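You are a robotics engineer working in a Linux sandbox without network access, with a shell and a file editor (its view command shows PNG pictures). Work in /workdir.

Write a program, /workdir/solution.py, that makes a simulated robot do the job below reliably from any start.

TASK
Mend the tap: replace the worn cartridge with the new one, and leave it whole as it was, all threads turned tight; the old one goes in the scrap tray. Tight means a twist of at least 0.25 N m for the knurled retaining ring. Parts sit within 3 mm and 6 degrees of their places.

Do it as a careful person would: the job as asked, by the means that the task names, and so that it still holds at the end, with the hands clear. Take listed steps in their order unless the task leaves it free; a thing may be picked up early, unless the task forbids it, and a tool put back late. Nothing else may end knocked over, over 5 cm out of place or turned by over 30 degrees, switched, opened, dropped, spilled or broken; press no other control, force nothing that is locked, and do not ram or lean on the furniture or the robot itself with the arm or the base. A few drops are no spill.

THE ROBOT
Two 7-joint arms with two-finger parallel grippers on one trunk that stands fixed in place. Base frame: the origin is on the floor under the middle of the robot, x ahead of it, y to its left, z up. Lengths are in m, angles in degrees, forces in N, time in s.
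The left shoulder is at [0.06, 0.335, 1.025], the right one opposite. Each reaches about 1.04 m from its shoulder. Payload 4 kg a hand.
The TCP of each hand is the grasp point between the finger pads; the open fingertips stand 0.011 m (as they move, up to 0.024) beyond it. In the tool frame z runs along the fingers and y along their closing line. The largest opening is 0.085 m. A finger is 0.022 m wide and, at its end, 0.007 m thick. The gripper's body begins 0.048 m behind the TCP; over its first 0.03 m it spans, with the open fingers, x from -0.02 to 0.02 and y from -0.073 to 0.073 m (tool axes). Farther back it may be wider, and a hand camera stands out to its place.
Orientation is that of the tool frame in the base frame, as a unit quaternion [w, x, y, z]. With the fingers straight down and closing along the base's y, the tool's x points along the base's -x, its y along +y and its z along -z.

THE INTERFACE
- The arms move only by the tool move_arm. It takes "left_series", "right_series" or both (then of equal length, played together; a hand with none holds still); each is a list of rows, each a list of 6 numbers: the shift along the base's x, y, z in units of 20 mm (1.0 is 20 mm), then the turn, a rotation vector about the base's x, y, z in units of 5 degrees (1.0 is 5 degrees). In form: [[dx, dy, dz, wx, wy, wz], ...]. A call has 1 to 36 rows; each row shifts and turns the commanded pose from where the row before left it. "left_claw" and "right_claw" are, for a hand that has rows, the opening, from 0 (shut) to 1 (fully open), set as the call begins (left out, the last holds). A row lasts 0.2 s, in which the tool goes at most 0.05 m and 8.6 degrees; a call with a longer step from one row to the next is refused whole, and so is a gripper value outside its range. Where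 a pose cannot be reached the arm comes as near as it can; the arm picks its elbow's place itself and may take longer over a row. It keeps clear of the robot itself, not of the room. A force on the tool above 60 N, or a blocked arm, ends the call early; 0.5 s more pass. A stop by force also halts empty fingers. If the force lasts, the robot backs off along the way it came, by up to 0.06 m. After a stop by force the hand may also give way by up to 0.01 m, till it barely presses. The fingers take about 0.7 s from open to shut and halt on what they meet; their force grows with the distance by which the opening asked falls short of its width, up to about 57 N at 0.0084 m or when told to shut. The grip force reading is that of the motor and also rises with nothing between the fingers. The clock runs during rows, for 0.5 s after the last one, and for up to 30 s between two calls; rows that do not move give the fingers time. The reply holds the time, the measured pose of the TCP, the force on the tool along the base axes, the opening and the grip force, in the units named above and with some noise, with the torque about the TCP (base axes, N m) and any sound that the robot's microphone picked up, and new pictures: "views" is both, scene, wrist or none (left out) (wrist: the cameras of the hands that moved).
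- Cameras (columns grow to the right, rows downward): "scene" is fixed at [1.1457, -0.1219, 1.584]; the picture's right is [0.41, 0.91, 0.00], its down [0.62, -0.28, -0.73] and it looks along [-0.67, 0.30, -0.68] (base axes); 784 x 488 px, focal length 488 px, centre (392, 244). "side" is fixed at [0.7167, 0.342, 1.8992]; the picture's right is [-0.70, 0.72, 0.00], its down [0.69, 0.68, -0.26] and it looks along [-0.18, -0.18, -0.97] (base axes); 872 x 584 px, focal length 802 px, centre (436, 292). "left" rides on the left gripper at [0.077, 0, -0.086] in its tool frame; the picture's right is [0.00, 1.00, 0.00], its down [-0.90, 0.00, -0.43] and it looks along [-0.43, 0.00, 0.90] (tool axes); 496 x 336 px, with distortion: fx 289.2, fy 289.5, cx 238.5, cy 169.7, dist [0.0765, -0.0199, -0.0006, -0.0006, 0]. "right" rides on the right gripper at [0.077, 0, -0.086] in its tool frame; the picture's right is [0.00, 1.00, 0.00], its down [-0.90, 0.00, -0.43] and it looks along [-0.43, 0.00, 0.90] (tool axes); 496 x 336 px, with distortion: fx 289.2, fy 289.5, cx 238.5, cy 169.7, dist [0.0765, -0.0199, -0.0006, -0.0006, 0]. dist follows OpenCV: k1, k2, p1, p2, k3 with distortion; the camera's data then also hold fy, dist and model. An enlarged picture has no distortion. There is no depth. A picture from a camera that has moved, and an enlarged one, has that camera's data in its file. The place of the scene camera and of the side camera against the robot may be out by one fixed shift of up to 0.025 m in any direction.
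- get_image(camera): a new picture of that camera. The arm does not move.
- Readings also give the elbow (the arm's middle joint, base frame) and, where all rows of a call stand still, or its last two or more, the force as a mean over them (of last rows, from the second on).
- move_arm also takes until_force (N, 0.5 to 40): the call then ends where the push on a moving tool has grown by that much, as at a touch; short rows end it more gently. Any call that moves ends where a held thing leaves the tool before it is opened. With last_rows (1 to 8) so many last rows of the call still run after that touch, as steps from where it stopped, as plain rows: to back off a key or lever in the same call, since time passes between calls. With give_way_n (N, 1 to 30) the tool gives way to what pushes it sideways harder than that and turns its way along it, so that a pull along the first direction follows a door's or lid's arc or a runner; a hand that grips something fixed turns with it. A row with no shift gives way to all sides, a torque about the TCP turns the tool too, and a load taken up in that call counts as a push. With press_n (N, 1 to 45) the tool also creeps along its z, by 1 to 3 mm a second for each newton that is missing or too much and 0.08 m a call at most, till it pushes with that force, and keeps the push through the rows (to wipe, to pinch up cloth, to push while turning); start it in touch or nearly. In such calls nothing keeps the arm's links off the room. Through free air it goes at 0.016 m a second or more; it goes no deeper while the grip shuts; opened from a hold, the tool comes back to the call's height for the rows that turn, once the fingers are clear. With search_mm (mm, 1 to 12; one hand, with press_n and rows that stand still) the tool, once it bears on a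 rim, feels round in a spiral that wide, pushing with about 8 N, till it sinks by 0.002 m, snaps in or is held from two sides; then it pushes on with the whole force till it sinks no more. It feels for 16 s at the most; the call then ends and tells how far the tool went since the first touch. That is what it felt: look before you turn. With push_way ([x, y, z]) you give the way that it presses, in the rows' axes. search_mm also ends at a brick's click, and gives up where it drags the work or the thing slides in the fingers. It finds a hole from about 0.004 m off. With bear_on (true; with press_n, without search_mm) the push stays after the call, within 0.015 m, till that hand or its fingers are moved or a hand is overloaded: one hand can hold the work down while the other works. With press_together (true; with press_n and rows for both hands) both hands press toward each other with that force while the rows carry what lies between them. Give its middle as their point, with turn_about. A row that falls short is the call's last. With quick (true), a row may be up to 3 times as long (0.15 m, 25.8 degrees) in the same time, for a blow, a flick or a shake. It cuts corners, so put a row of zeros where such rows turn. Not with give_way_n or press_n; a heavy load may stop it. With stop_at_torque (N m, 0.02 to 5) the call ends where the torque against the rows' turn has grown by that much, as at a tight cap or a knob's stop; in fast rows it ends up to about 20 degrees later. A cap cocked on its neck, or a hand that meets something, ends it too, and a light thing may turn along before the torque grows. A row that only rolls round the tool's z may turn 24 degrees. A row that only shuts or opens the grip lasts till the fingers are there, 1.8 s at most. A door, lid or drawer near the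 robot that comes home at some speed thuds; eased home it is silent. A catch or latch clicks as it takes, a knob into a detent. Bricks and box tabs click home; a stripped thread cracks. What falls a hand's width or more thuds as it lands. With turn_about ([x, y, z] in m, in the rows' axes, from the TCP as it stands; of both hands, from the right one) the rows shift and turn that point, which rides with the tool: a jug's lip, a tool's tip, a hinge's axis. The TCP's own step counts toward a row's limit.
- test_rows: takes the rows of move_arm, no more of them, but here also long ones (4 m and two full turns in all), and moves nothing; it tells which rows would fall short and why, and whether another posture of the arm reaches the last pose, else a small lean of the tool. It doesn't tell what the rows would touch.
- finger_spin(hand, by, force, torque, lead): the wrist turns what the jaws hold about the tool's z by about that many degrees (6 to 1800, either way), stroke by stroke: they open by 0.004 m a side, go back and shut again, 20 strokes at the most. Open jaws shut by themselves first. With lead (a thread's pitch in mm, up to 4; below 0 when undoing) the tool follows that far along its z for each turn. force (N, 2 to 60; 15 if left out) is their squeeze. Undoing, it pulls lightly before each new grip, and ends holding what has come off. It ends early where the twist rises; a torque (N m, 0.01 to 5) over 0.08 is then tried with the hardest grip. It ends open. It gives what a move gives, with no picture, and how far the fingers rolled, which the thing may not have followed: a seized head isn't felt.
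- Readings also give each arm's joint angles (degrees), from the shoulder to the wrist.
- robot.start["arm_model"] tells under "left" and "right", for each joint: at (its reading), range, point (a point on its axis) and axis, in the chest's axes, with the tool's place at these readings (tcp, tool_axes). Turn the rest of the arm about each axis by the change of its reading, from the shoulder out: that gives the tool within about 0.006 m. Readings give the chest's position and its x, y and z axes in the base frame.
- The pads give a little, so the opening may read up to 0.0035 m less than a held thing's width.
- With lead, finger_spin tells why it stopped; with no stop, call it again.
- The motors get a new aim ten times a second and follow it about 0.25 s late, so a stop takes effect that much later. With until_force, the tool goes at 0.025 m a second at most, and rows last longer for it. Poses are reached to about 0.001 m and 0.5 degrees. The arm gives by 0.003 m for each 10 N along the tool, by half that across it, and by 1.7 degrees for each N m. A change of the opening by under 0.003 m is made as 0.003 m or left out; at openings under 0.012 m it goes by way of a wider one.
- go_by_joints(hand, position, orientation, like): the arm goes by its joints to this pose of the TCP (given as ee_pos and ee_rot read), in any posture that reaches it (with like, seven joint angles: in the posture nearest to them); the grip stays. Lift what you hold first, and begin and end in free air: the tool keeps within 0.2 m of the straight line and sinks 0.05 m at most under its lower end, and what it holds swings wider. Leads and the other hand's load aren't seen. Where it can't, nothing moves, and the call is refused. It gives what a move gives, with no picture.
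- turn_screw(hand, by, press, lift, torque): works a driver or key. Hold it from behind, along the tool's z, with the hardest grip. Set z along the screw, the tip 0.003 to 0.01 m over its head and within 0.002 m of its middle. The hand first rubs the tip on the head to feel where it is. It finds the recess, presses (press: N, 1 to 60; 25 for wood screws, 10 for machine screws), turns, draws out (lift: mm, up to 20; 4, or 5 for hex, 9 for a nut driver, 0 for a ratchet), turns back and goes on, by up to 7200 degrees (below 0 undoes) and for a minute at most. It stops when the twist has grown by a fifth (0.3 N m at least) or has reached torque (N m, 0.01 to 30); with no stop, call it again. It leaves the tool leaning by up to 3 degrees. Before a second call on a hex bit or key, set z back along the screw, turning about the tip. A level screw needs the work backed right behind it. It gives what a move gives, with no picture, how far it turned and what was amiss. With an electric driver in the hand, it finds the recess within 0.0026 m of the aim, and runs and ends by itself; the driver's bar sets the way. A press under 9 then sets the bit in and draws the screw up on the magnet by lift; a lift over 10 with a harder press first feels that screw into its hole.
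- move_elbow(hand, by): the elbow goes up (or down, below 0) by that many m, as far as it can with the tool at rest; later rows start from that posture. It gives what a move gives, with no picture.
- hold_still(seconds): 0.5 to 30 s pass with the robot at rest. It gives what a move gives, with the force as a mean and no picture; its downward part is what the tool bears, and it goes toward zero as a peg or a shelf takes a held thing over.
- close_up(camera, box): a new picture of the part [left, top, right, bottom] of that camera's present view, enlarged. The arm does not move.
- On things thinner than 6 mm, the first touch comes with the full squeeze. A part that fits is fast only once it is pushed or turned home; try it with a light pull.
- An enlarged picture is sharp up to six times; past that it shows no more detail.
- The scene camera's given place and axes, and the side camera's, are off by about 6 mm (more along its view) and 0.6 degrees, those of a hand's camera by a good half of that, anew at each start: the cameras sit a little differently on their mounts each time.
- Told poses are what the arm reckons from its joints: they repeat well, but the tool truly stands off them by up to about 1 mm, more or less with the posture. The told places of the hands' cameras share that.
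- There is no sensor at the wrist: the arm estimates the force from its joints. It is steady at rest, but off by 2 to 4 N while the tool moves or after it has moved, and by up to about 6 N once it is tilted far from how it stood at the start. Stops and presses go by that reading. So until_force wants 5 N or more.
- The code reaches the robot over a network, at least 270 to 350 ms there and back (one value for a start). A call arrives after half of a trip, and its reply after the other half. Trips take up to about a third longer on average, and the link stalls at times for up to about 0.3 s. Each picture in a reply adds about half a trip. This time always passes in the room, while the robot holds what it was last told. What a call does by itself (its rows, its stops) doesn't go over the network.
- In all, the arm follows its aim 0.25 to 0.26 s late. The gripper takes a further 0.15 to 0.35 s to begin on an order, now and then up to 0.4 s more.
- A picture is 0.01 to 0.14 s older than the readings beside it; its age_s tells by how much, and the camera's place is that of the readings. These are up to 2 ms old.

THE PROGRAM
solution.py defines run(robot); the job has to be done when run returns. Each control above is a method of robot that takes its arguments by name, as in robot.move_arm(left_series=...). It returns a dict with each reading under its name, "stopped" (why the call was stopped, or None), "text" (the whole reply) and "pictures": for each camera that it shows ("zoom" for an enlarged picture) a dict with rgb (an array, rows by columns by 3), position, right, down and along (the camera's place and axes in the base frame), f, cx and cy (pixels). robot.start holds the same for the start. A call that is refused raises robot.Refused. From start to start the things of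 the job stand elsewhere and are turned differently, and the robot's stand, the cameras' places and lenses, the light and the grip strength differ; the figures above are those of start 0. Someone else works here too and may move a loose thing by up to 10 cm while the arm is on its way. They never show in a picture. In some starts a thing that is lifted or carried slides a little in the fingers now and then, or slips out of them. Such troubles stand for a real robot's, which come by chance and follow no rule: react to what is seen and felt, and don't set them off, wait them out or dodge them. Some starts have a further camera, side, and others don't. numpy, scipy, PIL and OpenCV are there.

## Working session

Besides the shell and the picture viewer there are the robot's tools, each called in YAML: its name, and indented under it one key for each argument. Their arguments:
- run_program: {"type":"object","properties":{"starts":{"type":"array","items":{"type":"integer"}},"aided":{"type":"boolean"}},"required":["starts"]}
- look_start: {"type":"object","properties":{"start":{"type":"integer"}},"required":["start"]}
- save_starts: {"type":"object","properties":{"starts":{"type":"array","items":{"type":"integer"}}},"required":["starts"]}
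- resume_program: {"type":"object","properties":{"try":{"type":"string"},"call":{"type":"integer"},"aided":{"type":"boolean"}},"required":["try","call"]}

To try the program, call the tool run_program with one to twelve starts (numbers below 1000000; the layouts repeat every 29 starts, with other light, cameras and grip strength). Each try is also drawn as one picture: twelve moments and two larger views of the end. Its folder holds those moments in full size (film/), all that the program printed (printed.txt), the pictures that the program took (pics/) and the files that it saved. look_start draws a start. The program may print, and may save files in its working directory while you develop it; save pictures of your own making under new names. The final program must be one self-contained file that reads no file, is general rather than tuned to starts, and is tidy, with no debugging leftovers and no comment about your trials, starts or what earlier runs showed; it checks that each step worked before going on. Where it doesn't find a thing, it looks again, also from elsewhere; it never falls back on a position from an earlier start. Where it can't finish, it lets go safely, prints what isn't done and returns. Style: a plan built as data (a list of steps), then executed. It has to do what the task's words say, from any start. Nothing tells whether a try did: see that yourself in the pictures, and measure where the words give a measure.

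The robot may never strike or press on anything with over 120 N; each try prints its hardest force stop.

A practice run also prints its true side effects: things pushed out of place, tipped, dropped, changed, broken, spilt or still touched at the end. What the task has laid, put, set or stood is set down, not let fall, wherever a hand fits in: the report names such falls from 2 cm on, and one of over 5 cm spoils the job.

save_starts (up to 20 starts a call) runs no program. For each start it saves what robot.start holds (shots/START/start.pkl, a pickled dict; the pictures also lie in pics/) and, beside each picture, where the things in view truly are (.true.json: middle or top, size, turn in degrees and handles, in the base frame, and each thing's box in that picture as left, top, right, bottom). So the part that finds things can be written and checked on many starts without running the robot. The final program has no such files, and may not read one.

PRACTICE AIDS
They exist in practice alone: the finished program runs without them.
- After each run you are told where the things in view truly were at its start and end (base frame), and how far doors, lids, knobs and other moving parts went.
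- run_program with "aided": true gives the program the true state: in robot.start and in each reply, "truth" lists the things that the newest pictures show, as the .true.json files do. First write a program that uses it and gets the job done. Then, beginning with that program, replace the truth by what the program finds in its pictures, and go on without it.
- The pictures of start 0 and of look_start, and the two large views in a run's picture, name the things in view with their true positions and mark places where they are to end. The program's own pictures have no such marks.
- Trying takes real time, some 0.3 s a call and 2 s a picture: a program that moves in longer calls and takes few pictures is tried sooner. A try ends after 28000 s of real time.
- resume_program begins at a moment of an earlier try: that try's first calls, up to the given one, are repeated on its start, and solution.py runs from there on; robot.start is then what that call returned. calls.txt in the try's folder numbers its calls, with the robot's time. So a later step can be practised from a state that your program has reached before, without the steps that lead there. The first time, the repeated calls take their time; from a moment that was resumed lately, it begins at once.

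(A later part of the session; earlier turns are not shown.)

```bash
cd /workdir && cat dev/p2.py
```

```text
# ---------------------------------------------------------------- shapes

class Shape:
    """The edges that a thing shows, in its own frame: z is its axis, the origin is at its foot.

    rims are level circles (radius, height, y of the middle). lines are straight edges (start, end, sign),
    brighter to their left with sign 1, darker with -1, either with 0. bars are cylinders (start, end,
    radius); so are rods, but those only take up room and hide what lies behind them.
    """

    GAP = 0.002

    def __init__(self, rims=(), bars=(), lines=(), rods=()):
        self.rims, self.lines = list(rims), list(lines)
        self.bars, self.rods = ([(np.array(start, float), np.array(end, float), radius) for start, end, radius in kind]
                                for kind in (bars, [*rods, *bars]))
        rows = [np.zeros((0, 7))] + [self.line(*line) for line in lines]
        for radius, height, y in rims:
            angles = np.linspace(0, 360, max(12, int(6.3 * radius / self.GAP)), endpoint=False)
            rows.append(np.c_[radius * heading(angles) + [0, y, height], heading(angles + 90), 0 * angles])
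        self.edges = np.concatenate(rows)
        self.points = np.concatenate([self.edges] + [row for eye in np.eye(3) for row in self.flanks(eye)])[:, :3]

    def line(self, start, end, sign):
        along = np.subtract(end, start)
        count = max(2, int(norm(along) / self.GAP))
        points = start + np.outer(np.arange(0.5, count) / count, along)
        return np.c_[points, np.tile([*along / norm(along), sign], (count, 1))]

    def flanks(self, eye):
        """The lines along which the sight from eye grazes the bars."""
        for start, end, radius in self.bars:
            axis = (end - start) / norm(end - start)
            aside = np.cross(axis, eye - start)
            share = radius / max(norm(aside), 1e-9)
            for side in (-1, 1) if share < 0.5 else ():
                offset = share * (side * np.sqrt(1 - share ** 2) * aside + share * np.cross(aside, axis))
                yield self.line(start + offset, end + offset, 0)

    def outline(self, eye):
        """Points, tangents and signs of the edges that are in sight from eye."""
        rows = np.concatenate([self.edges, *self.flanks(eye)])
        rows = rows[~self.hides(rows[:, :3], eye)]
        return rows[:, :3], rows[:, 3:6], rows[:, 6]

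    def hides(self, points, eye):
        hidden = np.zeros(len(points), bool)
        for start, end, radius in self.rods:
            length = norm(end - start)
            axis = (end - start) / length
            offset, ray = points - start, eye - points
            level, rise = offset @ axis, ray @ axis + 1e-9
            enter, leave = np.sort(np.clip([-level / rise, (length - level) / rise], 0, 1), 0)
            offset, ray = offset - np.outer(level, axis), ray - np.outer(rise, axis)
            nearest = np.clip(-(offset * ray).sum(1) / ((ray * ray).sum(1) + 1e-12), enter, leave)
            hidden |= (leave - enter > 1e-3) & (norm(offset + nearest[:, None] * ray, axis=1) < radius - 3e-4)
        return hidden


def drum(radius, low, high):
    return low * UP, high * UP, radius


def rectangle(box, height, sign):
    left, right, low, high = box
    corners = np.array([[left, low, height], [right, low, height], [right, high, height], [left, high, height]])
    return [(corners[k - 1], corners[k], sign) for k in range(4)]


@dataclass(frozen=True, eq=False)
class Part:
    """A part of the tap. Heights on the tap are those of the part's foot over the bench."""
    name: str
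    shape: Shape
    width: float  # between the fingers
    tips: float  # how high over its foot the fingertips take it when it stands
    seat: float  # on the tap, when home
    proud: float  # how much higher it may rest when it is only set on
    free: float  # on the tap, where it hangs clear of all that is under it
    falls: tuple  # roll and pitch of each way in which it can lie when it has fallen over
    waist: float  # where along its axis the pads take it then
    floor: float  # and how far the fingertips stay over what it lies on

    def sunk(self):
        """Its shape on the tap, whose body hides what is down in the bore."""
        body = drum(0.021, -self.seat, BORE_TOP - self.seat)
        return Shape(self.shape.rims, self.shape.bars, rods=self.shape.rods + [body])

    def middle(self, pose):
        return carried(pose, self.shape.points).mean(-2)

    def lowest(self, pose):
        return min(pose[2, 3], carried(pose, self.shape.points)[:, 2].min())

    def resting(self, axes):
        """The pose with these axes in which it rests on the origin."""
        pose = frame(axes=axes)
        return frame(-np.r_[self.middle(pose)[:2], self.lowest(pose)], axes)


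HUB_RIMS = [(0.0161, 0.034, 0), (0.0201, 0.0299, 0), (0.0026, 0.0341, -0.004), (0.0026, 0.0341, 0.004)]
LEVER = [((0.02, y, 0.03), (0.0585, y, 0.03), 0.004) for y in (-0.0035, 0.0035, 0)]
HANDLE = Part("handle", Shape(HUB_RIMS + [(0.0202, 0, 0)], rods=LEVER[2:], bars=[
                  drum(0.0201, 0, 0.0299), *LEVER[:2], ((0.058, -0.005, 0.03), (0.058, 0.005, 0.03), 0.004)]),
              width=0.0392, tips=0.004, seat=0.124, proud=0.004, free=0.159,
              falls=((90, 11), (-90, 11), (180, 0)), waist=0.008, floor=0.014)
RING = Part("ring", Shape([(0.0251, 0.0195, 0), (0.0127, 0.0195, 0), (0.0254, 0, 0), (0.0228, 0, 0)],
                          [drum(0.0253, 0, 0.018)]),
            width=0.0495, tips=0.0025, seat=0.102, proud=0.007, free=0.159,
            falls=((90, 0), (180, 0)), waist=0.013, floor=0.0025)
WORN = Part("worn cartridge", Shape([(0.0175, z, 0) for z in (0.003, 0.007, 0.035)]
                                    + [(0.0121, z, 0) for z in (0.043, 0.048, 0.0522)] + [(0.0034, 0.0705, 0)],
                                    [drum(0.0175, 0, 0.035), drum(0.0121, 0.035, 0.0522), drum(0.0046, 0.053, 0.069)]),
            width=0.024, tips=0.040, seat=0.078, proud=0.004, free=0.130,
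            falls=((90, 0),), waist=0.049, floor=0.0025)
NEW = replace(WORN, name="new cartridge")
PITCH, BORE_TOP = 0.0015, 0.112

# The tap's x axis is its spout; it stands on a dark plate that bears a white label.
PLATE, LABEL, PLATE_TOP = (-0.0855, 0.0855, -0.0553, 0.0855), (-0.0757, 0.0757, 0.0321, 0.0809), 0.012
TAP_RODS = [drum(0.026, 0, 0.122), ((0.02, 0, 0.075), (0.187, 0, 0.113), 0.014)]
TAP = Shape(lines=rectangle(LABEL, PLATE_TOP, 1) + rectangle(PLATE, 0.0095, -1),
            rods=TAP_RODS + [drum(0.02, 0.1, 0.154), ((0.02, 0, 0.151), (0.064, 0, 0.151), 0.01)])
WHOLE_TAP = Shape(rims=[(radius, HANDLE.seat + height, y) for radius, height, y in HUB_RIMS],
                  lines=TAP.lines, rods=TAP.rods)
TRAY, TRAY_FLOOR = (-0.06, 0.06, -0.05, 0.05), 0.004


# ---------------------------------------------------------------- pictures

class View:
    """A picture with its camera. mount is the live correction of a hand camera's told pose."""

    def __init__(self, picture, mount=np.zeros(6), tool=None, opening=0.0):
        self.picture, self.mount, self.tool = picture, mount, tool
        self.rgb = picture["rgb"].astype(np.float32)
        self.told = frame(picture["position"], np.column_stack([picture[k] for k in ("right", "down", "along")]))
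        self.smooth = cv2.GaussianBlur(np.sqrt(self.rgb + 4) * 16, (0, 0), 0.8)
        self.clear = np.ones(self.rgb.shape[:2], np.float32)
        if tool is not None:
            for side, block in itertools.product((-1, 1), finger_blocks(opening)):
                corners = self.project(carried(tool, grid(*block) * [1, side, 1]))
                cv2.fillConvexPoly(self.clear, cv2.convexHull(corners.round().astype(np.int32)), 0)

    @property
    def pose(self):
        return nudged(self.told, self.mount)

    def shows(self, points):
        return sample(self.clear, self.project(np.atleast_2d(points))) > 0.99

    def grain(self):
        """The direction of the edge at each pixel, as a vector of twice its angle, short where it is faint."""
        soft = cv2.GaussianBlur(self.smooth, (0, 0), 0.7)
        across, down = (cv2.Sobel(soft, cv2.CV_32F, *order) / 8 for order in ((1, 0), (0, 1)))
        xx, yy, xy = (across * across).mean(2), (down * down).mean(2), (across * down).mean(2)
        return np.dstack([xx - yy, 2 * xy]) * (self.clear / (xx + yy + 12))[..., None]

    def project(self, points):
        pose, lens = self.pose, self.picture
        x, y, depth = np.moveaxis((points - pose[:3, 3]) @ pose[:3, :3], -1, 0)
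        x, y = x / np.maximum(depth, 0.005), y / np.maximum(depth, 0.005)
        if lens.get("dist") is not None:
            k1, k2, p1, p2, k3 = lens["dist"]
            r2 = np.minimum(x * x + y * y, 2.0)
            gain = 1 + r2 * (k1 + r2 * (k2 + r2 * k3))
            x, y = (x * gain + 2 * p1 * x * y + p2 * (r2 + 2 * x * x),
                    y * gain + 2 * p2 * x * y + p1 * (r2 + 2 * y * y))
        return np.stack([lens["f"] * x + lens["cx"], lens.get("fy", lens["f"]) * y + lens["cy"]], -1) - 0.5

    def scale(self, point):
        """Pixels to the metre at a point."""
        return self.picture["f"] / max((point - spot(self.pose)) @ self.pose[:3, 2], 0.02)

    def normals(self, points, tangents):
        """The pixels of edge points and their unit normals, toward the edges' left as seen from above."""
        pixels = self.project(points)
        along = self.project(points + 1e-4 * tangents) - pixels
        return pixels, along[..., ::-1] * [1, -1] / (norm(along, axis=-1, keepdims=True) + 1e-12)

    def from_above(self, centre, half, step):
        """The picture laid onto the level square about centre: its points, colours and where it is known."""
        side = span(half, step)
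        points = (centre + grid(side, side, [0])).reshape(len(side), len(side), 3)
        return points, sample(self.rgb, self.project(points)), self.shows(points)


def fingertips(opening):
    """How far the fingertips stand beyond the TCP."""
    return 0.0243 - 1.85 * opening ** 2


def finger_blocks(opening):
    """The x, y and z ranges, in tool axes, of the boxes that one finger and its knuckle fill."""
    inner = opening / 2
    return [((-0.012, 0.012), (inner, inner + 0.010), (-0.03, fingertips(opening) + 0.001)),
            ((-0.016, 0.016), (inner + 0.006, inner + 0.02), (-0.04, fingertips(opening) - 0.028)),
            ((-0.020, 0.020), (inner + 0.006, 0.075), (-0.05, -0.03))]


def sample(image, pixels):
    """The image at these pixels; zero outside it."""
    shape = pixels.shape[:-1] + image.shape[2:]
    if not pixels.size:
        return np.zeros(shape, np.float32)
    flat = pixels.reshape(-1, pixels.shape[-2], 2).astype(np.float32)
    return cv2.remap(image, flat, None, cv2.INTER_LINEAR).reshape(shape)


def seen_outline(view, shape, pose):
    return shape.outline(spot(inverse(pose) @ view.pose))


def find_edges(view, shape, pose, reach):
    """For each outline point in sight: the point, the edge found within reach of it, its normal and weight."""
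    points, tangents, signs = seen_outline(view, shape, pose)
    pixels, normals = view.normals(carried(pose, points), tangents @ pose[:3, :3].T)
    reach = max(reach * view.scale(spot(pose)), 2.0)
    steps = span(reach + 1, 0.5)
    probes = pixels[:, None] + steps[:, None] * normals[:, None]
    sideways = normals[:, None, ::-1] * [1, -1]
    profile = sum(sample(view.smooth, probes + k * sideways) for k in (-1, 0, 1)) / 3
    slope = np.gradient(profile, 0.5, axis=1)
    strength = np.where(signs[:, None] == 0, norm(slope, axis=2) / 1.73, signs[:, None] * slope.mean(2))
    before, middle, after = strength[:, :-2], strength[:, 1:-1], strength[:, 2:]
    peaks = (middle > before) & (middle >= after) & (middle > 1.5)
    worth = peaks * np.sqrt(np.abs(middle)) * np.exp(-(steps[1:-1] / reach) ** 2)
    rows, peak = np.arange(len(points)), worth.argmax(1)
    before, middle, after = before[rows, peak], middle[rows, peak], after[rows, peak]
    shift = steps[1:-1][peak] + 0.25 * (after - before) / np.maximum(2 * middle - before - after, 1e-6)
    found = worth[rows, peak] > 0
    weight = found * np.abs(middle) / (np.abs(middle) + 4)
    keep = sample(view.clear, probes[:, np.abs(steps) <= 2]).min(1) > 0.99
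    return points[keep], (pixels + (found * shift)[:, None] * normals)[keep], normals[keep], weight[keep]


def misses(view, pose, edges):
    points, pixels, normals, _ = edges
    return ((view.project(carried(pose, points)) - pixels) * normals).sum(1)


def refine(views, shape, start, play, reaches=(0.003, 0.002, 0.001, 0.001), mount_play=None):
    """Fit a pose to the edges, and give it with the share of the outline that lies on one.

    play says how far the pose may be out, along and about the base's axes. With mount_play the
    correction of the camera's mount is fitted too.
    """
    mount = views[0].mount
    values = np.zeros(6) if mount_play is None else np.r_[np.zeros(6), mount / mount_play]

    def apply(values):
        if mount_play is not None:
            mount[:] = values[6:] * mount_play
        return shifted(start, values[:6] * play)

    def errors(values):
        pose = apply(values)
        gaps = np.concatenate([misses(view, pose, found) for view, found in zip(views, edges)])
        return np.r_[weights * gaps / np.sqrt(1 + np.abs(gaps) / slack + (gaps / slack) ** 2 / 4), values]

    for reach in reaches:
        edges = [find_edges(view, shape, apply(values), reach) for view in views]
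        weights = np.concatenate([found[3] for found in edges]) * 2
        slack = max(0.5, reach * views[0].scale(spot(start)) / 2)
        values = least_squares(errors, values, max_nfev=8).x
    pose = apply(values)
    on_edge = np.concatenate([
        (found[3] > 0) & (np.abs(misses(view, pose, found)) < 0.6 + view.scale(spot(pose)) / 8000)
        for view, found in zip(views, edges)])
    return pose, on_edge.sum() / max(len(on_edge), 40)


def agreement(view, pixels, normals):
    """How well outlines, given by their pixels and normals, run along the edges in the picture: -1 to 1."""
    x, y = np.moveaxis(normals, -1, 0)
    along = (sample(view.grain, pixels) * np.stack([x * x - y * y, 2 * x * y], -1)).sum((-2, -1))
    return along / np.maximum(sample(view.clear, pixels).sum(-1), 0.8 * pixels.shape[-2])


def best_of(view, shape, poses):
    """Of poses that lie close together, the one whose outline runs best along the edges, with its score."""
    points, tangents, _ = seen_outline(view, shape, poses[len(poses) // 2])
    scores = agreement(view, *view.normals(carried(poses, points), tangents @ np.swapaxes(poses[:, :3, :3], 1, 2)))
    return scores.max(), poses[scores.argmax()]


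def slide(view, shape, pose, half, step=0.002):
    """Slide a pose, level, by up to half to where its outline fits best, and give it with its score."""
    points, tangents, _ = seen_outline(view, shape, pose)
    points, shifts = carried(pose, points[::2]), grid(span(half, step), span(half, step), [0])
    pixels, normals = view.normals(points, tangents[::2] @ pose[:3, :3].T)
    moves = view.project(points.mean(0) + shifts) - view.project(points.mean(0))
    scores = agreement(view, pixels.astype(np.float32) + moves[:, None].astype(np.float32), normals.astype(np.float32))
    return scores.max(), frame(shifts[scores.argmax()]) @ pose


def spun(view, shape, pose, half, step):
    """The pose, turned about its own axis by up to half to where it fits best."""
    return best_of(view, shape, pose @ upright(0 * UP, span(half, step)))[1]


def merit(views, shape, start, play, reaches):
    """Fit a pose, and rate it by both the place and the direction of the edges."""
    pose, _ = refine(views, shape, start, np.array(play), reaches)
    pose, share = refine(views, shape, spun(views[0], shape, pose, 6, 0.5), np.array(play), (0.0005,))
    return (share + np.mean([best_of(view, shape, pose[None])[0] for view in views])) / 2, pose


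def best(fits):
    """Of pairs of a score and a pose, the one that scores highest."""
    return max(fits, key=lambda fit: fit[0])


def ranked(fits, count):
    """The poses of the best fits."""
    return [pose for _, pose in sorted(fits, key=lambda fit: -fit[0])[:count]]


def match_tap(view, centre, half, step=0.003):
    """The score and the pose at which plate and label fit best, on the bench within half of centre."""
    margin = round(0.125 / step)
    points, rgb, known = view.from_above(centre + PLATE_TOP * UP, half + margin * step, step)
    level = cv2.GaussianBlur(np.log(rgb[..., 0] + 10), (0, 0), 0.9)
    slope = np.dstack(np.gradient(level)) * cv2.erode(known.astype(np.float32), np.ones((5, 5)))[..., None]
    slope /= norm(slope, axis=2, keepdims=True) + 0.05
    edges, tangents, signs = Shape(lines=TAP.lines).outline(UP)
    fits = []
    for yaw in range(0, 360, 5):
        template = np.zeros((2 * margin + 1, 2 * margin + 1, 2), np.float32)
        cells = np.round(edges @ turn(yaw * UP).T / step).astype(int) + margin
        np.add.at(template, (cells[:, 0], cells[:, 1]), (signs[:, None] * tangents @ turn((yaw + 90) * UP).T)[:, :2])
        scores = cv2.matchTemplate(slope, template, cv2.TM_CCORR) / len(edges)
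        row, column = np.unravel_index(scores.argmax(), scores.shape)
        fits.append((scores.max(), upright(points[row + margin, column + margin] - PLATE_TOP * UP, yaw)))
    return best(fits)


def is_red(rgb):
    return rgb[..., 0] > 1.7 * rgb[..., 1:].max(-1) + 8


def is_blue(rgb):
    return rgb[..., 2] > np.maximum(1.5 * rgb[..., 0], 1.2 * rgb[..., 1]) + 6


def patches(view, colour, centre, half, shorter, longer, step=0.002):
    """Poses of the patches of a colour, level with centre, whose sides lie within the given ranges."""
    points, rgb, known = view.from_above(centre, half, step)
    mask = cv2.morphologyEx((colour(rgb) & known).astype(np.uint8), cv2.MORPH_CLOSE, np.ones((4, 4)))
    mask = cv2.morphologyEx(mask, cv2.MORPH_OPEN, np.ones((5, 5)))
    found = []
    for contour in cv2.findContours(mask, cv2.RETR_EXTERNAL, cv2.CHAIN_APPROX_SIMPLE)[0]:
        corners = points[0, 0] + step * np.c_[cv2.boxPoints(cv2.minAreaRect(contour))[:, ::-1], np.zeros(4)]
        short, long = sorted([corners[1] - corners[0], corners[2] - corners[1]], key=norm)
        if (shorter[0] < norm(short) < shorter[1] and longer[0] < norm(long) < longer[1]
                and cv2.contourArea(contour) * step ** 2 > 0.55 * norm(short) * norm(long)):
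            found.append(upright(corners.mean(0), bearing(long)))
    return sorted(found, key=lambda pose: norm(spot(pose) - centre))


def tray_patches(view, ground, half):
    found = patches(view, is_red, ground + 0.02 * UP, half, (0.088, 0.135), (0.108, 0.16))
    return [raised(pose, -0.02) for pose in found]


def blue_patches(view, ground, half):
    found = patches(view, is_blue, ground + 0.028 * UP, half, (0.02, 0.05), (0.025, 0.1))
    return [raised(pose, -0.028) for pose in found]


def colour_fits(view, part, pose):
    """The new cartridge is blue, and no other part is."""
    points = carried(pose, 0.015 * heading(np.arange(0, 360, 15)) + 0.034 * UP)
    pixels = view.project(points[view.shows(points)])
    return len(pixels) > 4 and (is_blue(sample(view.rgb, pixels)).mean() > 0.35) == (part is NEW)


def guesses_at(view, part, centre):
    """The likeliest poses of a part that rests in any of its ways near a point."""
    for roll, pitch in ((0, 0), *part.falls):
        pose = part.resting(turn([0, pitch, 0]) @ turn([roll, 0, 0]))
        sectors = np.arange(0, 360, 6).reshape(6, -1) if part is HANDLE or roll == 90 else [[0]]
        yield from ranked([best([slide(view, part.shape, upright(centre, yaw) @ pose, 0.03) for yaw in yaws])
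                           for yaws in sectors], 3)


def guesses_over(view, part, seat):
    """The likeliest poses of a part that is caught on the tap, higher than its seat or askew."""
    poses = shifted(seat, grid([0], [0], np.arange(0, 0.04, 0.004), span(20, 10), span(20, 10), [0]))
    for pose in ranked([slide(view, part.sunk, pose, 0.008, 0.001) for pose in poses], 3):
        yield spun(view, part.sunk, pose, 180, 3)


def held_pose(view, close, part, expected):
    """The score and the pose of a held part, which may have slid down and swung between the pads."""
    pad = view.tool @ frame((fingertips(part.width) - 0.007) * UP)
    slides = grid(span(0.005, 0.001), [0], span(0.007, 0.001) + 0.004, [0], [0], [0])
    guesses = [best_of(view, part.shape, nudged(pad, slides + [0, 0, 0, 0, swing, 0]) @ inverse(pad) @ expected)
               for swing in span(21, 3)]
    fits = [merit([close], part.shape, start, [0.001, 0.001, 0.001, 1.5, 1.5, 1.5], (0.0015, 0.001, 0.0005))
            for start in [expected] + ranked(guesses, 3)]
    return max(fits, key=lambda fit: fit[0] - 3 * norm(spot(fit[1]) - spot(expected)))
```

```bash
cd /workdir && cat dev/log.py dev/log2.py dev/rs.py dev/tr.sh dev/ld.py; ls; ls runs 2>/dev/null
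```

```text
# ---- practice logging (not part of the final program)
import pickle as _pk, time as _tm
_LOG=[]; _TRUE={}; _TAG=['']
class _Spy:
    def __init__(s,robot):
        s._r=robot; s.Refused=robot.Refused; s.start=dict(robot.start); s.n=0; s.last={}
        if 'arm_model' not in s.start:
            s.start['arm_model']=_pk.load(open('/workdir/shots/0/start.pkl','rb'))['arm_model']
        s._keep('start',{},robot.start)
    def _keep(s,name,k,r):
        T={t['name']:t for t in r.get('truth',[])}; _TRUE.update(T)
        if 'clock' in r and 'left_ee_pos' in r: s.last={a:b for a,b in r.items() if a not in('pictures','truth','arm_model')}
        for c,p in r.get('pictures',{}).items():
            q=dict(p); q['rgb']=cv2.imencode('.png',p['rgb'])[1]
            _LOG.append(dict(n=s.n,tag=_TAG[0],cam=k.get('camera',c),zoom=c=='zoom',pic=q,truth=T,reply=s.last))
    def __getattr__(s,name):
        f=getattr(s._r,name)
        def g(**k):
            s.n+=1
            try: r=f(**k)
            except s.Refused as e:
                _CALLS.append('%d %s REFUSED %s'%(s.n,name,e)); raise
            s._keep(name,k,r)
            h=k.get('hand') or ('left' if 'left_series' in k else 'right' if 'right_series' in k else None)
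            if h and h+'_ee_pos' in r:
                P=frame(r[h+'_ee_pos'],Rotation.from_quat(np.roll(r[h+'_ee_rot'],-1)).as_matrix()); y,l=yaw_and_lean(P)
                ex=[l_[:110] for l_ in r['text'].split('\n') if not l_.startswith(('clock','left_','right_','chest','left joints allow','right joints allow')) and 'changed by as much' not in l_]
                o={a:(np.round(np.sum(b,0)*[20,20,20,5,5,5],1).tolist() if 'series' in a else round(b,3) if isinstance(b,float) else b) for a,b in k.items() if a not in('hand','position','orientation','like')}
                _CALLS.append('%d t%.0f %s %s -> %s y%.1f l%.1f F%s w%.4f g%.0f j3 %.0f %s'%(s.n,r['clock'],name[:9],' '.join('%s=%s'%(a.split('_')[-1],b) for a,b in o.items()),r[h+'_ee_pos'],wrap(y),norm(l),r[h+'_ft_force'],r[h+'_width'],r[h+'_grip_force'],r[h+'_joint angles'][2],ex or ''))
            else: _CALLS.append('%d %s %s [pic %d]'%(s.n,name,k.get('camera',''),len(_LOG)-1))
            return r
        return g
_CALLS=[]
def say(*a):
    t=' '.join(str(x) for x in a); _CALLS.append('# '+t)
_run=run
def run(robot):
    try: _run(_Spy(robot))
    finally:
        _pk.dump(_LOG,open('log.pkl','wb')); open('trace.txt','w').write('\n'.join(_CALLS)+'\n')
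_NM={'handle':'mixer handle','ring':'knurled retaining ring','worn cartridge':'worn cartridge','new cartridge':'new cartridge'}
_CEN={'handle':(0.021,0,0.017),'ring':(0,0,0.0098),'worn cartridge':(0,0,0.035),'new cartridge':(0,0,0.035)}
def _cmp(part,pose):
    if pose is None: return 'None'
    t=_TRUE.get(_NM[part.name]); s='%s tilt %.1f'%(np.round(spot(pose),4).tolist(),tilt_of(pose))
    if t: s+=' err %s true tilt %d'%(np.round((carried(pose,[_CEN[part.name]])[0]-t['centre'])*1000,1).tolist(),t['tilt'])+(' yaw err %.1f'%wrap(yaw_of(pose)-t['yaw']-180) if part is HANDLE else '')
    return s
_print=print
def print(*a):
    say(*a)
    if not str(a[0]).startswith('done'): _print(*a)
def _wrap(o,n,f):
    g=getattr(o,n) if o else globals()[n]
    def w(*a,**k):
        r=g(*a,**k); f(r,*a,**k); return r
    setattr(o,n,w) if o else globals().__setitem__(n,w)
_M=[]; _C=[]
_wrap(None,'merit',lambda r,*a:_M.append(round(float(r[0]),2)))
def _ms():
    o=str(_M[-1:]); _M.clear(); return o
_wrap(Job,'find',lambda r,j,v,part,*a:say('pin ' if a[1:] else 'find',part.name,_ms(),_cmp(part,j.poses[part] if r else None),('over seat %.1f'%(1000*j.over_seat(part,j.poses[part])) if r and j.is_on_tap(j.poses[part]) else '')))
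_wrap(Job,'fit_freely',lambda r,j,vs,part,g:_C.append((len(vs),round(float(r[0]),2),int(tilt_of(r[1])),np.round(part.middle(r[1]),3).tolist())))
_loc=Job.locate
def _locate(j,part,*a):
    _C.clear(); t=_tm.time(); n0=j.robot.n
    try: return _loc(j,part,*a)
    finally:
        if _C:
            out=[]
            for c in sorted([c for c in _C if c[0]==2],key=lambda c:-c[1]):
                if not any(abs(c[2]-o[2])<30 and norm(np.subtract(c[3],o[3]))<0.01 for o in out): out.append(c)
            say('search',part.name,'calls',j.robot.n-n0,'%.0fs'%(_tm.time()-t),_cmp(part,j.poses[part]),[o[1:] for o in out[:3]])
Job.locate=_locate
_wrap(None,'held_pose',lambda r,v,c,part,e:say('held',part.name,'q %.2f'%r[0],_cmp(part,r[1]),'vs expected',np.round((spot(r[1])-spot(e))@v.tool[:3,:3]*1000,1).tolist()))
_wrap(Job,'track_tap',lambda r,j,*a:say('tap',r,np.round(spot(j.on_tap(0.11)),4).tolist(),round(yaw_of(j.tap),1)))
_wrap(Job,'choose_grasp',lambda r,j,part,pose:pose is j.poses[part] and not j.is_on_tap(pose) and say('choice',part.name,'twist %.0f lean %d'%(wrap(r[0]-j.outward(pose)),r[1]),'crowd %.3f'%j.crowding(grasp_pose(part,pose,*r)[None],part)[0]))
_NP=[0]
def _pl(r,j):
    m=j.held.middle(r); _NP[0]+=1
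    say('place',j.held.name,np.round(carried(inverse(j.tap),[m])[0],3).tolist(),'tilt %.0f risk %.3f reach %.2f room %.3f crowd %.3f'%(tilt_of(r),j.ground.risk(m),norm((m-j.arm.linkage.shoulder)[:2]),j.ground.room(m),j.crowding(j.tool_for(r)[None],j.held)[0]))
    b=j.ground.to_thing>0
    im=np.dstack([b*120+(j.ground.to_brink>0)*100,np.clip(j.ground.to_thing*2500,0,255),b*120]).astype(np.uint8); px=lambda p:tuple(int(x) for x in ((p-j.ground.points[0,0])/j.ground.STEP)[1::-1])
    cv2.circle(im,px(m),12,(0,0,255)); cv2.polylines(im,[np.array([px(spot(j.arm.aim)),px(j.ground.bend(spot(j.arm.aim),np.r_[m[:2],j.arm.aim[2,3]])),px(m)])],False,(255,0,0)); cv2.imwrite('my_ground_%d.png'%_NP[0],im)
_wrap(Job,'choose_place',_pl)
_at=attempt
def attempt(job,action,*d):
    _TAG[0]=action.__name__+(' '+d[0].name if d and isinstance(d[0],Part) else '')
    if job.ground is not None:
        _ST[job.robot.n]=_pk.loads(_pk.dumps(dict(mount=job.arm.mount,tap=job.tap,tray=job.tray,poses={p.name:x for p,x in job.poses.items()},arm=job.arm.name,step=_TAG[0],sounds=job.arm.sounds,fallen=[p.name for p in job.fallen],ground=dict(vars(job.ground),points=None,to_thing=None,to_brink=None,votes=job.ground.votes.astype('f2')))))
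        _pk.dump(_ST,open('states.pkl','wb')); _pk.dump(_ST[job.robot.n],open('state.pkl','wb'))
    say('STEP',_TAG[0],'after call',job.robot.n); r=_at(job,action,*d)
    if action.__name__=='measure_tap':
        t=_TRUE.get('knurled retaining ring'); say('mount',np.round(job.arm.mount*[1e3,1e3,1e3,1,1,1],2).tolist(),'tap',np.round(spot(job.on_tap(0.112)),4).tolist(),'tilt %.2f'%tilt_of(job.tap),t and t['centre'])
    return r
_ST={}
_wrap(Ground,'bend',lambda r,g,a,b:say('bend',np.round(r[:2],3).tolist(),'brink %.3f'%g.to_brink[g.cells(r)]))


# ---- resume harness (practice only)
import pickle as _p2
_RUN,_CALL=open('/workdir/dev/resume.txt').read().split()[:2]
_S=_p2.load(open(f'/workdir/runs/{_RUN}/states.pkl','rb'))[int(_CALL)]
_PARTS={p.name:p for p in (HANDLE,RING,WORN,NEW)}
_init=Job.__init__
def _resumed(j,robot):
    _init(j,robot); robot.n=int(_CALL)
    j.arm=[a for a in j.arms if a.name==_S['arm']][0]; j.arm.mount[:]=_S['mount']; j.arm.sounds=list(_S['sounds'])
    j.tap,j.tray=_S['tap'],_S['tray']; j.poses={_PARTS[n]:x for n,x in _S['poses'].items()}
    g=j.ground=Ground.__new__(Ground); vars(g).update(_S['ground']); j.bench=g.centre[2]
    side=span(g.HALF,g.STEP); g.points=(g.centre+grid(side,side,[0])).reshape(len(side),len(side),3)
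    g.votes=g.votes.astype('f8'); g.vote(0); j.fallen={_PARTS[n] for n in _S.get('fallen',[])}
Job.__init__=_resumed
_names=[s[1].__name__+(' '+s[2].name if len(s)>2 else '') for s in PLAN]
PLAN[:]=PLAN[_names.index(_S['step']):]
#!/bin/sh
# show only notes and stops of a trace
grep -E "^#|heard|stopped|REFUSED|finger_sp" /workdir/runs/$1/trace.txt | grep -vE "^# (done|tap True|grasp)" | cut -c1-${2:-200}
import pickle,cv2,numpy as np
def load(run):
    L=pickle.load(open('/workdir/runs/%s/log.pkl'%run,'rb'))
    for e in L: e['pic']['rgb']=cv2.imdecode(e['pic']['rgb'],1)
    return L
def mont(ims,cols,out,labels=None,W=None,H=None):
    H=H or max(i.shape[0] for i in ims); W=W or max(i.shape[1] for i in ims)
    o=np.zeros((H*((len(ims)+cols-1)//cols),W*cols,3),np.uint8)
    for k,im in enumerate(ims):
        if im.ndim==2: im=np.dstack([im]*3)
        im=np.clip(im,0,255).astype(np.uint8)
        s=min(W/im.shape[1],H/im.shape[0])
        if s!=1: im=cv2.resize(im,None,fx=s,fy=s,interpolation=cv2.INTER_AREA if s<1 else cv2.INTER_CUBIC)[:H,:W]
        im=im.copy()
        if labels: cv2.putText(im,str(labels[k]),(4,14),0,0.45,(0,0,0),3);cv2.putText(im,str(labels[k]),(4,14),0,0.45,(255,255,0),1)
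        o[k//cols*H:k//cols*H+im.shape[0],k%cols*W:k%cols*W+im.shape[1]]=im
    cv2.imwrite(out,o[:,:,::-1])
dev
pics
runs
shots
solution.py
start0
002_start0
003_start8
004_start8
005_start8
006_start8
007_start8
008_start8
009_start8
010_start8
011_start8
012_start8
013_start8
014_start8
015_start0
015_start2
016_start0
016_start3
016_start7
016_start9
017_start8
018_start7
019_start7
020_start0
020_start2
021_start0
022_start0
023_start12
023_start7
```

```bash
cd /workdir && sed -n 295,326p dev/p4.py; grep -n "STEP tighten" -A 32 runs/023_start12/trace.txt | cut -c1-230; grep -n "STEP press_home" -A 30 runs/023_start12/trace.txt | cut -c1-260
```

```text
        close = self.enlarge(view, part, start)
        play = [0.001, 0.001, 0.0001, 0, 0, 2] if tilt_of(last) < 3 else [0.001, 0.001, 0.0003, 1, 1, 2]
        if seated:
            heights = part.seat + np.arange(-0.002, 0.01, 0.0005)
            start = best_of(close, shape, upright([point_of(self.tap, z) for z in heights], yaw_of(start)))[1]
            play = [0.0002, 0.0002, 0.001, 0, 0, 2]
        score, pose = merit([close], shape, start, play, (0.002, 0.001))
        if score < wanted or not colour_fits(close, part, pose):
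            return False
        self.poses[part] = pose
        return True

    def fit_freely(self, closes, part, guess):
        score, pose = merit(closes, self.shape_of(part, guess), guess, [0.002, 0.002, 0.001, 2, 2, 3],
                            (0.003, 0.002, 0.001))
        return score * any(colour_fits(close, part, pose) for close in closes), pose

    def sightings(self, view, part):
        """Where the present view may show a lost part: each place with its enlargement and its best poses."""
        last, seat, leads = self.poses[part], self.on_tap(part.seat), []
        if apart(last, seat) < 0.1 and view.shows(part.middle(seat)):
            leads.append((part.middle(seat), guesses_over(view, part, seat)))
        for place in self.ground.news(view, self.rods(part), spot(last)):
            local = carried(inverse(self.tap), place[None])[0]
            levels = [level for level, there in ((0, not inside(local, widened(PLATE, -0.02))),
                                                 (PLATE_TOP, inside(local, widened(PLATE, 0.02)))) if there]
            leads.append((place, [pose for level in levels for pose in guesses_at(view, part, place + level * UP)]))
        for place, guesses in leads:
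            close = self.arm.enlarge(view, place + 0.015 * UP, 0.06)
            yield place, close, ranked([self.fit_freely([close], part, guess) for guess in guesses], 2)

    def locate(self, part, yaw=None):
453:# STEP tighten after call 350
454-351 t756 move_arm series=[-0.1, 0.2, -0.0, 0.0, 0.0, 70.0] claw=0.771 -> [0.5834, 0.3274, 1.0645] y-110.9 l0.1 F[0.0, 0.9, -0.9] w0.0660 g0 j3 13 
455-352 t758 move_arm series=[-0.0, 0.0, -40.7, 0.0, 0.0, 0.0] -> [0.5834, 0.3274, 1.0238] y-110.9 l0.3 F[-0.4, 0.3, -1.2] w0.0660 g0 j3 13 
456-353 t761 move_arm force=7 series=[0.0, -0.0, -50.0, 0.0, 0.0, 0.0] -> [0.5837, 0.3274, 0.9738] y-110.9 l0.3 F[0.0, 0.6, 0.9] w0.0660 g0 j3 12 
457-354 t763 move_arm series=[0.0, 0.0, 0.0, 0.0, 0.0, 0.0] claw=0.0 -> [0.5834, 0.3277, 0.9741] y-110.5 l0.2 F[-0.1, -0.3, 2.7] w0.0495 g48 j3 12 
458-355 t764 move_arm series=[0.0, 0.0, 0.0, 0.0, 0.0, -1.0] -> [0.5834, 0.3278, 0.974] y-110.8 l0.3 F[-0.9, -0.2, 0.3] w0.0495 g48 j3 12 
459-356 t766 move_arm series=[0.0, 0.0, 0.0, 0.0, 0.0, 0.0] claw=0.771 -> [0.5834, 0.3278, 0.9739] y-111.9 l0.3 F[0.0, 0.3, 0.8] w0.0657 g0 j3 12 
460-357 t768 move_arm series=[0.0, 0.0, 55.2, 0.0, 0.0, -0.0] -> [0.5835, 0.3276, 1.0295] y-111.9 l0.3 F[1.4, 1.1, -1.7] w0.0657 g0 j3 13 
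461-358 t769 move_arm series=[0.0, 0.0, 35.6, 0.0, 0.0, -0.0] -> [0.5831, 0.3274, 1.0646] y-111.9 l0.3 F[-0.5, 0.5, -1.5] w0.0657 g0 j3 13 
462-359 t772 move_arm series=[0.5, -0.1, -0.0, 0.0, 0.0, -69.0] claw=1.0 -> [0.5841, 0.327, 1.0644] y179.2 l0.3 F[-1.4, 0.6, -1.2] w0.0852 g0 j3 -2 
463-360 get_image left [pic 129]
464-# tap True [0.5827, 0.3276, 0.9595] 135.0
465-361 close_up left [pic 130]
466-# find ring [0.69] [0.5833, 0.3274, 0.9528] tilt 0.0 err [0.3, -0.6, 0.6] true tilt 0 over seat 1.4
467-# the ring holds a twist of 0.67 N m
468-# done: tighten the ring
469-# STEP set_on handle after call 361
470-362 t777 move_arm series=[-213.4, 207.1, -0.0, 0.0, 0.0, 33.6] claw=1.0 -> [0.3712, 0.5344, 1.0644] y-147.3 l0.1 F[0.7, -0.5, 0.5] w0.0852 g0 j3 12 
471-363 get_image left [pic 131]
472-364 close_up left [pic 132]
473-# find handle [0.77] [0.3588, 0.5234, 0.8494] tilt 0.1 err [-0.2, 0.1, -0.6] true tilt 0 yaw err -0.7 
474-# choice handle twist 1 lean 0 crowd 0.000
475-365 t780 move_arm series=[-11.2, -11.1, -0.0, 0.0, 0.0, 0.3] claw=0.72 -> [0.3605, 0.5237, 1.0644] y-146.8 l0.1 F[0.9, 1.2, 0.0] w0.0612 g0 j3 12 
476-366 t782 move_arm series=[0.0, 0.0, -129.6, 0.0, 0.0, 0.0] -> [0.3603, 0.5236, 0.9354] y-146.8 l0.1 F[-0.4, -0.2, -0.2] w0.0612 g0 j3 11 
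477-367 get_image left [pic 133]
478-368 close_up left [pic 134]
479-# pin  handle [0.78] [0.3589, 0.5235, 0.8493] tilt 0.1 err [-0.0, 0.2, -0.7] true tilt 0 yaw err -0.7 
480-369 t784 move_arm series=[0.2, 0.1, -20.1, 0.0, 0.0, 0.0] -> [0.3602, 0.5234, 0.9153] y-146.8 l0.2 F[-1.3, 1.1, 0.8] w0.0612 g0 j3 11 
481-370 t788 move_arm force=7 series=[0.0, 0.0, -40.0, 0.0, 0.0, 0.0] -> [0.3605, 0.5234, 0.8753] y-146.8 l0.1 F[-0.3, 0.9, 1.1] w0.0612 g0 j3 11 
482-371 t789 move_arm series=[0.0, 0.0, 0.0, 0.0, 0.0, 0.0] claw=0.0 -> [0.3607, 0.5234, 0.8756] y-146.8 l0.1 F[0.0, 0.3, 1.5] w0.0393 g49 j3 11 
483-372 t791 move_arm series=[0.0, 0.0, 55.8, 0.0, 0.0, 0.0] -> [0.3601, 0.5235, 0.9321] y-146.8 l0.1 F[0.1, -0.2, -2.4] w0.0393 g49 j3 11 
484-373 t793 move_arm series=[0.0, 0.0, 133.9, 0.0, 0.0, 0.0] -> [0.3602, 0.5236, 1.0659] y-146.8 l0.1 F[0.0, -0.5, -1.2] w0.0393 g49 j3 12 
485-# bend [0.59, 0.466] brink 0.225
505:# STEP press_home after call 387
506-388 t823 move_arm series=[-0.5, -0.1, 0.0, -0.0, 0.0, -0.0] claw=1.0 -> [0.571, 0.3384, 1.0646] y-179.5 l0.1 F[0.2, -0.2, 0.7] w0.0852 g0 j3 0 
507-389 get_image left [pic 139]
508-# tap True [0.5828, 0.3278, 0.9595] 135.0
509-390 close_up left [pic 140]
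510-# find handle [0.83] [0.5822, 0.3277, 0.9745] tilt 0.0 err [-1.0, -0.8, -0.5] true tilt 0 yaw err 0.6 over seat 1.0
511-391 t825 move_arm series=[11.8, -10.7, 0.0, -0.0, 0.0, -1.1] claw=0.0 -> [0.5822, 0.3267, 1.064] y179.2 l0.1 F[-1.0, 0.7, -1.4] w0.0183 g2 j3 -0 
512-392 t827 move_arm series=[0.0, 0.0, -20.7, -0.0, 0.0, 0.0] -> [0.5822, 0.3268, 1.0433] y179.2 l0.2 F[0.2, -0.8, -0.2] w0.0000 g39 j3 -0 
513-393 t829 move_arm force=7 series=[0.0, 0.0, -16.0, -0.0, 0.0, 0.0] -> [0.5821, 0.3269, 1.0334] y179.2 l0.2 F[-0.2, 1.0, 1.7] w0.0000 g39 j3 -0 
514-394 t831 move_arm n=20 series=[0.0, 0.0, 0.0, 0.0, 0.0, 0.0] -> [0.582, 0.3267, 1.0331] y179.2 l0.5 F[-4.7, 1.3, 20.7] w0.0000 g39 j3 -0 
515-395 t833 move_arm n=35 series=[0.0, 0.0, 0.0, 0.0, 0.0, 0.0] -> [0.5822, 0.3269, 1.0321] y179.2 l0.6 F[-7.1, 1.8, 33.1] w0.0000 g39 j3 -0 ['heard: snap']
516-396 t835 move_arm n=45 series=[0.0, 0.0, 0.0, 0.0, 0.0, 0.0] -> [0.5822, 0.3268, 1.032] y179.2 l0.8 F[-8.8, 1.7, 45.7] w0.0000 g39 j3 -0 
517-397 t837 move_arm n=45 series=[0.0, 0.0, 0.0, 0.0, 0.0, 0.0] -> [0.5824, 0.3268, 1.0321] y179.2 l0.8 F[-8.6, 1.7, 45.6] w0.0000 g39 j3 -0 
518-398 t839 move_arm series=[0.0, 0.0, 32.4, 0.0, 0.0, 0.0] -> [0.5825, 0.3271, 1.0347] y179.2 l0.1 F[0.5, 0.0, -1.5] w0.0000 g39 j3 -0 ['heard: pop']
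519-399 t840 move_arm series=[-0.1, -0.3, 29.8, -0.0, -0.7, -0.0] -> [0.5828, 0.3268, 1.065] y179.2 l0.8 F[-0.8, 0.1, -1.8] w0.0000 g39 j3 -0 ['heard: snap']
520-400 t842 move_arm series=[-11.4, 11.6, 0.0, -0.0, 0.8, 1.1] claw=1.0 -> [0.5708, 0.3386, 1.0647] y-179.5 l0.3 F[-0.1, -0.9, 0.1] w0.0759 g0 j3 0 
521-401 get_image left [pic 141]
522-# tap True [0.5829, 0.3278, 0.9595] 135.0
523-402 close_up left [pic 142]
524-# find handle [0.84] [0.5824, 0.3275, 0.9729] tilt 0.0 err [-0.8, -1.1, -1.1] true tilt 0 yaw err 0.6 over seat -0.6
525-# done: press the handle home
526-# STEP stand_clear after call 402
527-403 t845 move_arm series=[12.1, -10.4, 115.0, -0.0, -0.0, -1.1] claw=1.0 -> [0.5824, 0.3279, 1.1793] y179.1 l0.2 F[0.0, -0.4, 0.6] w0.0852 g0 j3 0 
528-404 t850 go_by_joi  -> [0.3, 0.5003, 1.24] y-54.9 l20.0 F[0.9, -0.3, 0.4] w0.0852 g0 j3 6 
529-# done: take the hands clear
```

```bash
cd /workdir && grep -n "STEP tighten" -A 32 runs/023_start7/trace.txt | cut -c1-230; grep -n "STEP press_home" -A 30 runs/023_start7/trace.txt | cut -c1-260; ls runs/023_start12; cat runs/023_start12/*.txt | grep -i -E "torque|twist" | tail -20 | cut -c1-250
```

```text
352:# STEP tighten after call 279
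353-280 t666 move_arm series=[0.1, -0.3, 0.0, -0.0, 0.0, 70.0] claw=0.771 -> [0.6117, 0.1197, 1.0665] y-131.5 l0.3 F[1.0, -1.0, 0.5] w0.0654 g0 j3 10 
354-281 t667 move_arm series=[-0.0, -0.0, -40.7, -0.0, -0.0, 0.0] -> [0.6115, 0.1198, 1.0254] y-131.6 l0.3 F[2.0, 2.1, -0.4] w0.0654 g0 j3 10 
355-282 t670 move_arm force=7 series=[0.0, 0.0, -50.0, -0.0, -0.0, 0.0] -> [0.6117, 0.1201, 0.9755] y-131.6 l0.3 F[1.1, -1.8, 2.5] w0.0654 g0 j3 10 
356-283 t672 move_arm series=[0.0, 0.0, 0.0, 0.0, 0.0, 0.0] claw=0.0 -> [0.6116, 0.1203, 0.976] y-131.6 l0.4 F[0.3, -0.2, 2.2] w0.0509 g62 j3 10 
357-284 t674 move_arm series=[0.0, 0.0, 0.0, 0.0, 0.0, -1.0] -> [0.6116, 0.1203, 0.976] y-131.6 l0.4 F[-1.0, 1.2, 2.3] w0.0509 g62 j3 10 
358-285 t675 move_arm series=[0.0, 0.0, 0.0, 0.0, 0.0, -1.0] -> [0.6116, 0.1203, 0.976] y-132.7 l0.4 F[-1.0, 4.3, 1.9] w0.0509 g62 j3 10 
359-286 t676 move_arm series=[0.0, 0.0, 0.0, 0.0, 0.0, -1.0] -> [0.6116, 0.1203, 0.976] y-133.6 l0.4 F[-0.8, 3.4, 1.4] w0.0509 g62 j3 9 
360-287 t678 move_arm series=[0.0, 0.0, 0.0, 0.0, 0.0, -1.0] -> [0.6116, 0.1203, 0.976] y-134.5 l0.4 F[-0.4, 2.6, 0.9] w0.0509 g61 j3 9 
361-288 t679 move_arm series=[0.0, 0.0, 0.0, 0.0, 0.0, 0.0] claw=0.771 -> [0.6121, 0.1198, 0.976] y-135.4 l0.3 F[2.1, 0.9, 1.7] w0.0657 g0 j3 9 
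362-289 t681 move_arm series=[0.0, 0.0, 55.7, 0.0, 0.0, 0.0] -> [0.6117, 0.1198, 1.0315] y-135.4 l0.3 F[0.5, 0.0, -2.1] w0.0657 g0 j3 9 
363-290 t682 move_arm series=[0.0, 0.0, 35.1, 0.0, 0.0, 0.0] -> [0.6118, 0.1199, 1.0662] y-135.4 l0.3 F[1.1, 0.4, -2.2] w0.0657 g0 j3 9 
364-291 t686 move_arm series=[-0.2, 0.1, 0.0, -0.0, 0.0, -66.0] claw=1.0 -> [0.6119, 0.1196, 1.0663] y158.7 l0.0 F[0.7, 3.4, 0.7] w0.0851 g0 j3 -3 
365-292 get_image left [pic 89]
366-# tap True [0.6124, 0.1194, 0.9611] 46.4
367-293 close_up left [pic 90]
368-# find ring [0.61] [0.6124, 0.1196, 0.9537] tilt 0.0 err [0.4, -2.4, 1.5] true tilt 0 over seat 0.6
369-# the ring holds a twist of 0.58 N m
370-# done: tighten the ring
371-# STEP set_on handle after call 293
372-294 t689 move_arm series=[-65.2, -163.6, 0.0, -0.0, 0.0, -16.6] claw=1.0 -> [0.5465, -0.0439, 1.0659] y142.1 l0.1 F[3.0, 1.2, 1.4] w0.0851 g0 j3 -6 
373-295 get_image left [pic 91]
374-296 close_up left [pic 92]
375-# find handle [0.68] [0.5451, -0.0282, 0.851] tilt 0.0 err [-1.1, -2.2, 1.0] true tilt 0 yaw err -1.9 
376-# choice handle twist -37 lean 0 crowd 0.006
377-297 t692 move_arm series=[-1.8, 15.7, 0.0, -0.0, 0.0, -35.7] claw=0.72 -> [0.5447, -0.0285, 1.0666] y106.3 l0.2 F[2.0, 0.2, -0.1] w0.0612 g0 j3 -12 
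378-298 t694 move_arm series=[0.0, 0.0, -129.6, 0.0, 0.0, 0.0] -> [0.5443, -0.0287, 0.9365] y106.3 l0.2 F[3.1, 0.6, 0.0] w0.0612 g0 j3 -12 
379-299 get_image left [pic 93]
380-300 close_up left [pic 94]
381-# pin  handle [0.71] [0.5449, -0.0277, 0.8509] tilt 0.0 err [-0.4, -1.5, 0.9] true tilt 0 yaw err 0.3 
382-301 t696 move_arm series=[-0.2, 0.5, -20.1, 0.0, 0.0, 2.2] -> [0.544, -0.028, 0.917] y108.6 l0.2 F[1.5, 1.7, -2.8] w0.0612 g0 j3 -12 
383-302 t700 move_arm force=7 series=[0.0, 0.0, -40.0, 0.0, 0.0, 0.0] -> [0.5442, -0.0284, 0.8768] y108.6 l0.2 F[2.3, -0.3, 1.6] w0.0612 g0 j3 -11 
384-303 t702 move_arm series=[0.0, 0.0, 0.0, 0.0, 0.0, 0.0] claw=0.0 -> [0.5441, -0.0284, 0.877] y108.6 l0.2 F[2.4, 0.0, 1.6] w0.0391 g62 j3 -12 
406:# STEP press_home after call 318
407-319 t732 move_arm series=[-0.4, -0.5, 0.0, -0.0, 0.0, -0.1] claw=1.0 -> [0.6214, 0.1303, 1.0665] y160.4 l0.3 F[2.5, 1.4, -0.7] w0.0847 g0 j3 -4 
408-320 get_image left [pic 99]
409-# tap True [0.6125, 0.1194, 0.9611] 46.4
410-321 close_up left [pic 100]
411-# find handle [0.74] [0.6114, 0.1194, 0.976] tilt 0.0 err [-1.0, -1.5, 1.0] true tilt 0 yaw err 2.9 over seat 1.0
412-322 t734 move_arm series=[-10.1, -11.0, 0.0, -0.0, 0.0, -1.3] claw=0.0 -> [0.6108, 0.1187, 1.0669] y158.9 l0.2 F[1.6, 0.9, 1.3] w0.0019 g2 j3 -5 
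413-323 t735 move_arm series=[0.0, 0.0, -20.7, -0.0, 0.0, 0.0] -> [0.6112, 0.1188, 1.0451] y158.9 l0.1 F[-0.4, -0.6, 1.5] w0.0000 g48 j3 -5 
414-324 t738 move_arm force=7 series=[0.0, 0.0, -16.0, -0.0, 0.0, 0.0] -> [0.6113, 0.1183, 1.035] y158.9 l0.3 F[0.2, 1.2, 0.8] w0.0000 g53 j3 -5 
415-325 t740 move_arm n=20 series=[0.0, 0.0, 0.0, 0.0, 0.0, 0.0] -> [0.611, 0.1183, 1.0347] y159.0 l0.9 F[-1.1, 2.0, 18.9] w0.0000 g53 j3 -5 
416-326 t742 move_arm n=35 series=[0.0, 0.0, 0.0, 0.0, 0.0, 0.0] -> [0.6109, 0.1183, 1.0345] y159.0 l1.4 F[-6.1, 3.5, 35.0] w0.0000 g52 j3 -5 
417-327 t744 move_arm n=45 series=[0.0, 0.0, 0.0, 0.0, 0.0, 0.0] -> [0.6106, 0.1187, 1.0335] y159.0 l1.4 F[-4.4, 4.0, 45.0] w0.0000 g53 j3 -5 ['heard: snap']
418-328 t746 move_arm n=45 series=[0.0, 0.0, 0.0, 0.0, 0.0, 0.0] -> [0.6107, 0.1187, 1.0335] y159.0 l1.4 F[-4.3, 3.9, 45.0] w0.0000 g53 j3 -5 
419-329 t747 move_arm series=[0.0, 0.0, 32.6, 0.0, 0.0, 0.0] -> [0.6113, 0.1182, 1.0337] y159.0 l0.5 F[1.4, 1.8, 1.2] w0.0000 g48 j3 -5 
420-330 t749 move_arm series=[-0.6, 0.5, 32.4, -0.3, -0.9, -0.0] -> [0.6101, 0.1186, 1.0661] y158.9 l1.1 F[3.3, -0.7, -0.8] w0.0000 g48 j3 -5 
421-331 t750 move_arm series=[11.5, 11.8, 0.0, 0.1, 1.4, 0.9] claw=1.0 -> [0.622, 0.1307, 1.0658] y159.8 l0.3 F[3.5, 0.8, -1.1] w0.0688 g0 j3 -5 
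422-332 get_image left [pic 101]
423-# tap True [0.6124, 0.1195, 0.9611] 46.4
424-333 close_up left [pic 102]
425-# find handle [0.76] [0.6115, 0.1197, 0.9745] tilt 0.0 err [-1.1, -1.0, 0.5] true tilt 0 yaw err 3.9 over seat -0.6
426-# done: press the handle home
427-# STEP stand_clear after call 333
428-334 t753 move_arm series=[-30.6, -2.9, 115.0, -1.4, -3.7, -1.3] claw=1.0 -> [0.5908, 0.1281, 1.1812] y158.4 l3.9 F[1.8, -0.3, 1.6] w0.0851 g0 j3 -4 
429-335 t758 go_by_joi  -> [0.2994, 0.4997, 1.2402] y-55.2 l20.1 F[3.0, 0.6, 0.1] w0.0851 g0 j3 6 
430-# done: take the hands clear
calls.txt
film
film.png
log.pkl
my_ground_1.png
my_ground_2.png
my_ground_3.png
my_ground_4.png
my_ground_5.png
pics
printed.txt
solution.py
state.pkl
states.pkl
trace.txt
the ring holds a twist of 0.67 N m
# choice worn cartridge twist 7 lean 12 crowd 0.017
# choice worn cartridge twist 0 lean 12 crowd 0.000
# choice worn cartridge twist 20 lean 18 crowd 0.003
# choice new cartridge twist -20 lean 6 crowd 0.020
# choice ring twist 40 lean 0 crowd 0.000
# choice ring twist 20 lean 0 crowd 0.002
# choice ring twist 100 lean -18 crowd 0.006
345 t745 finger_sp by=1200 force=30 lead=1.5 torque=0.3 -> [0.5834, 0.3276, 0.9769] y99.0 l0.5 F[1.1, -0.2, 0.8] w0.0747 g0 j3 -20 ['fingers rolled: 916.0', 'strokes: 7', 'stopped: the twist at the wrist rose to the torque asked for']
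# the ring holds a twist of 0.67 N m
# choice handle twist 1 lean 0 crowd 0.000
```

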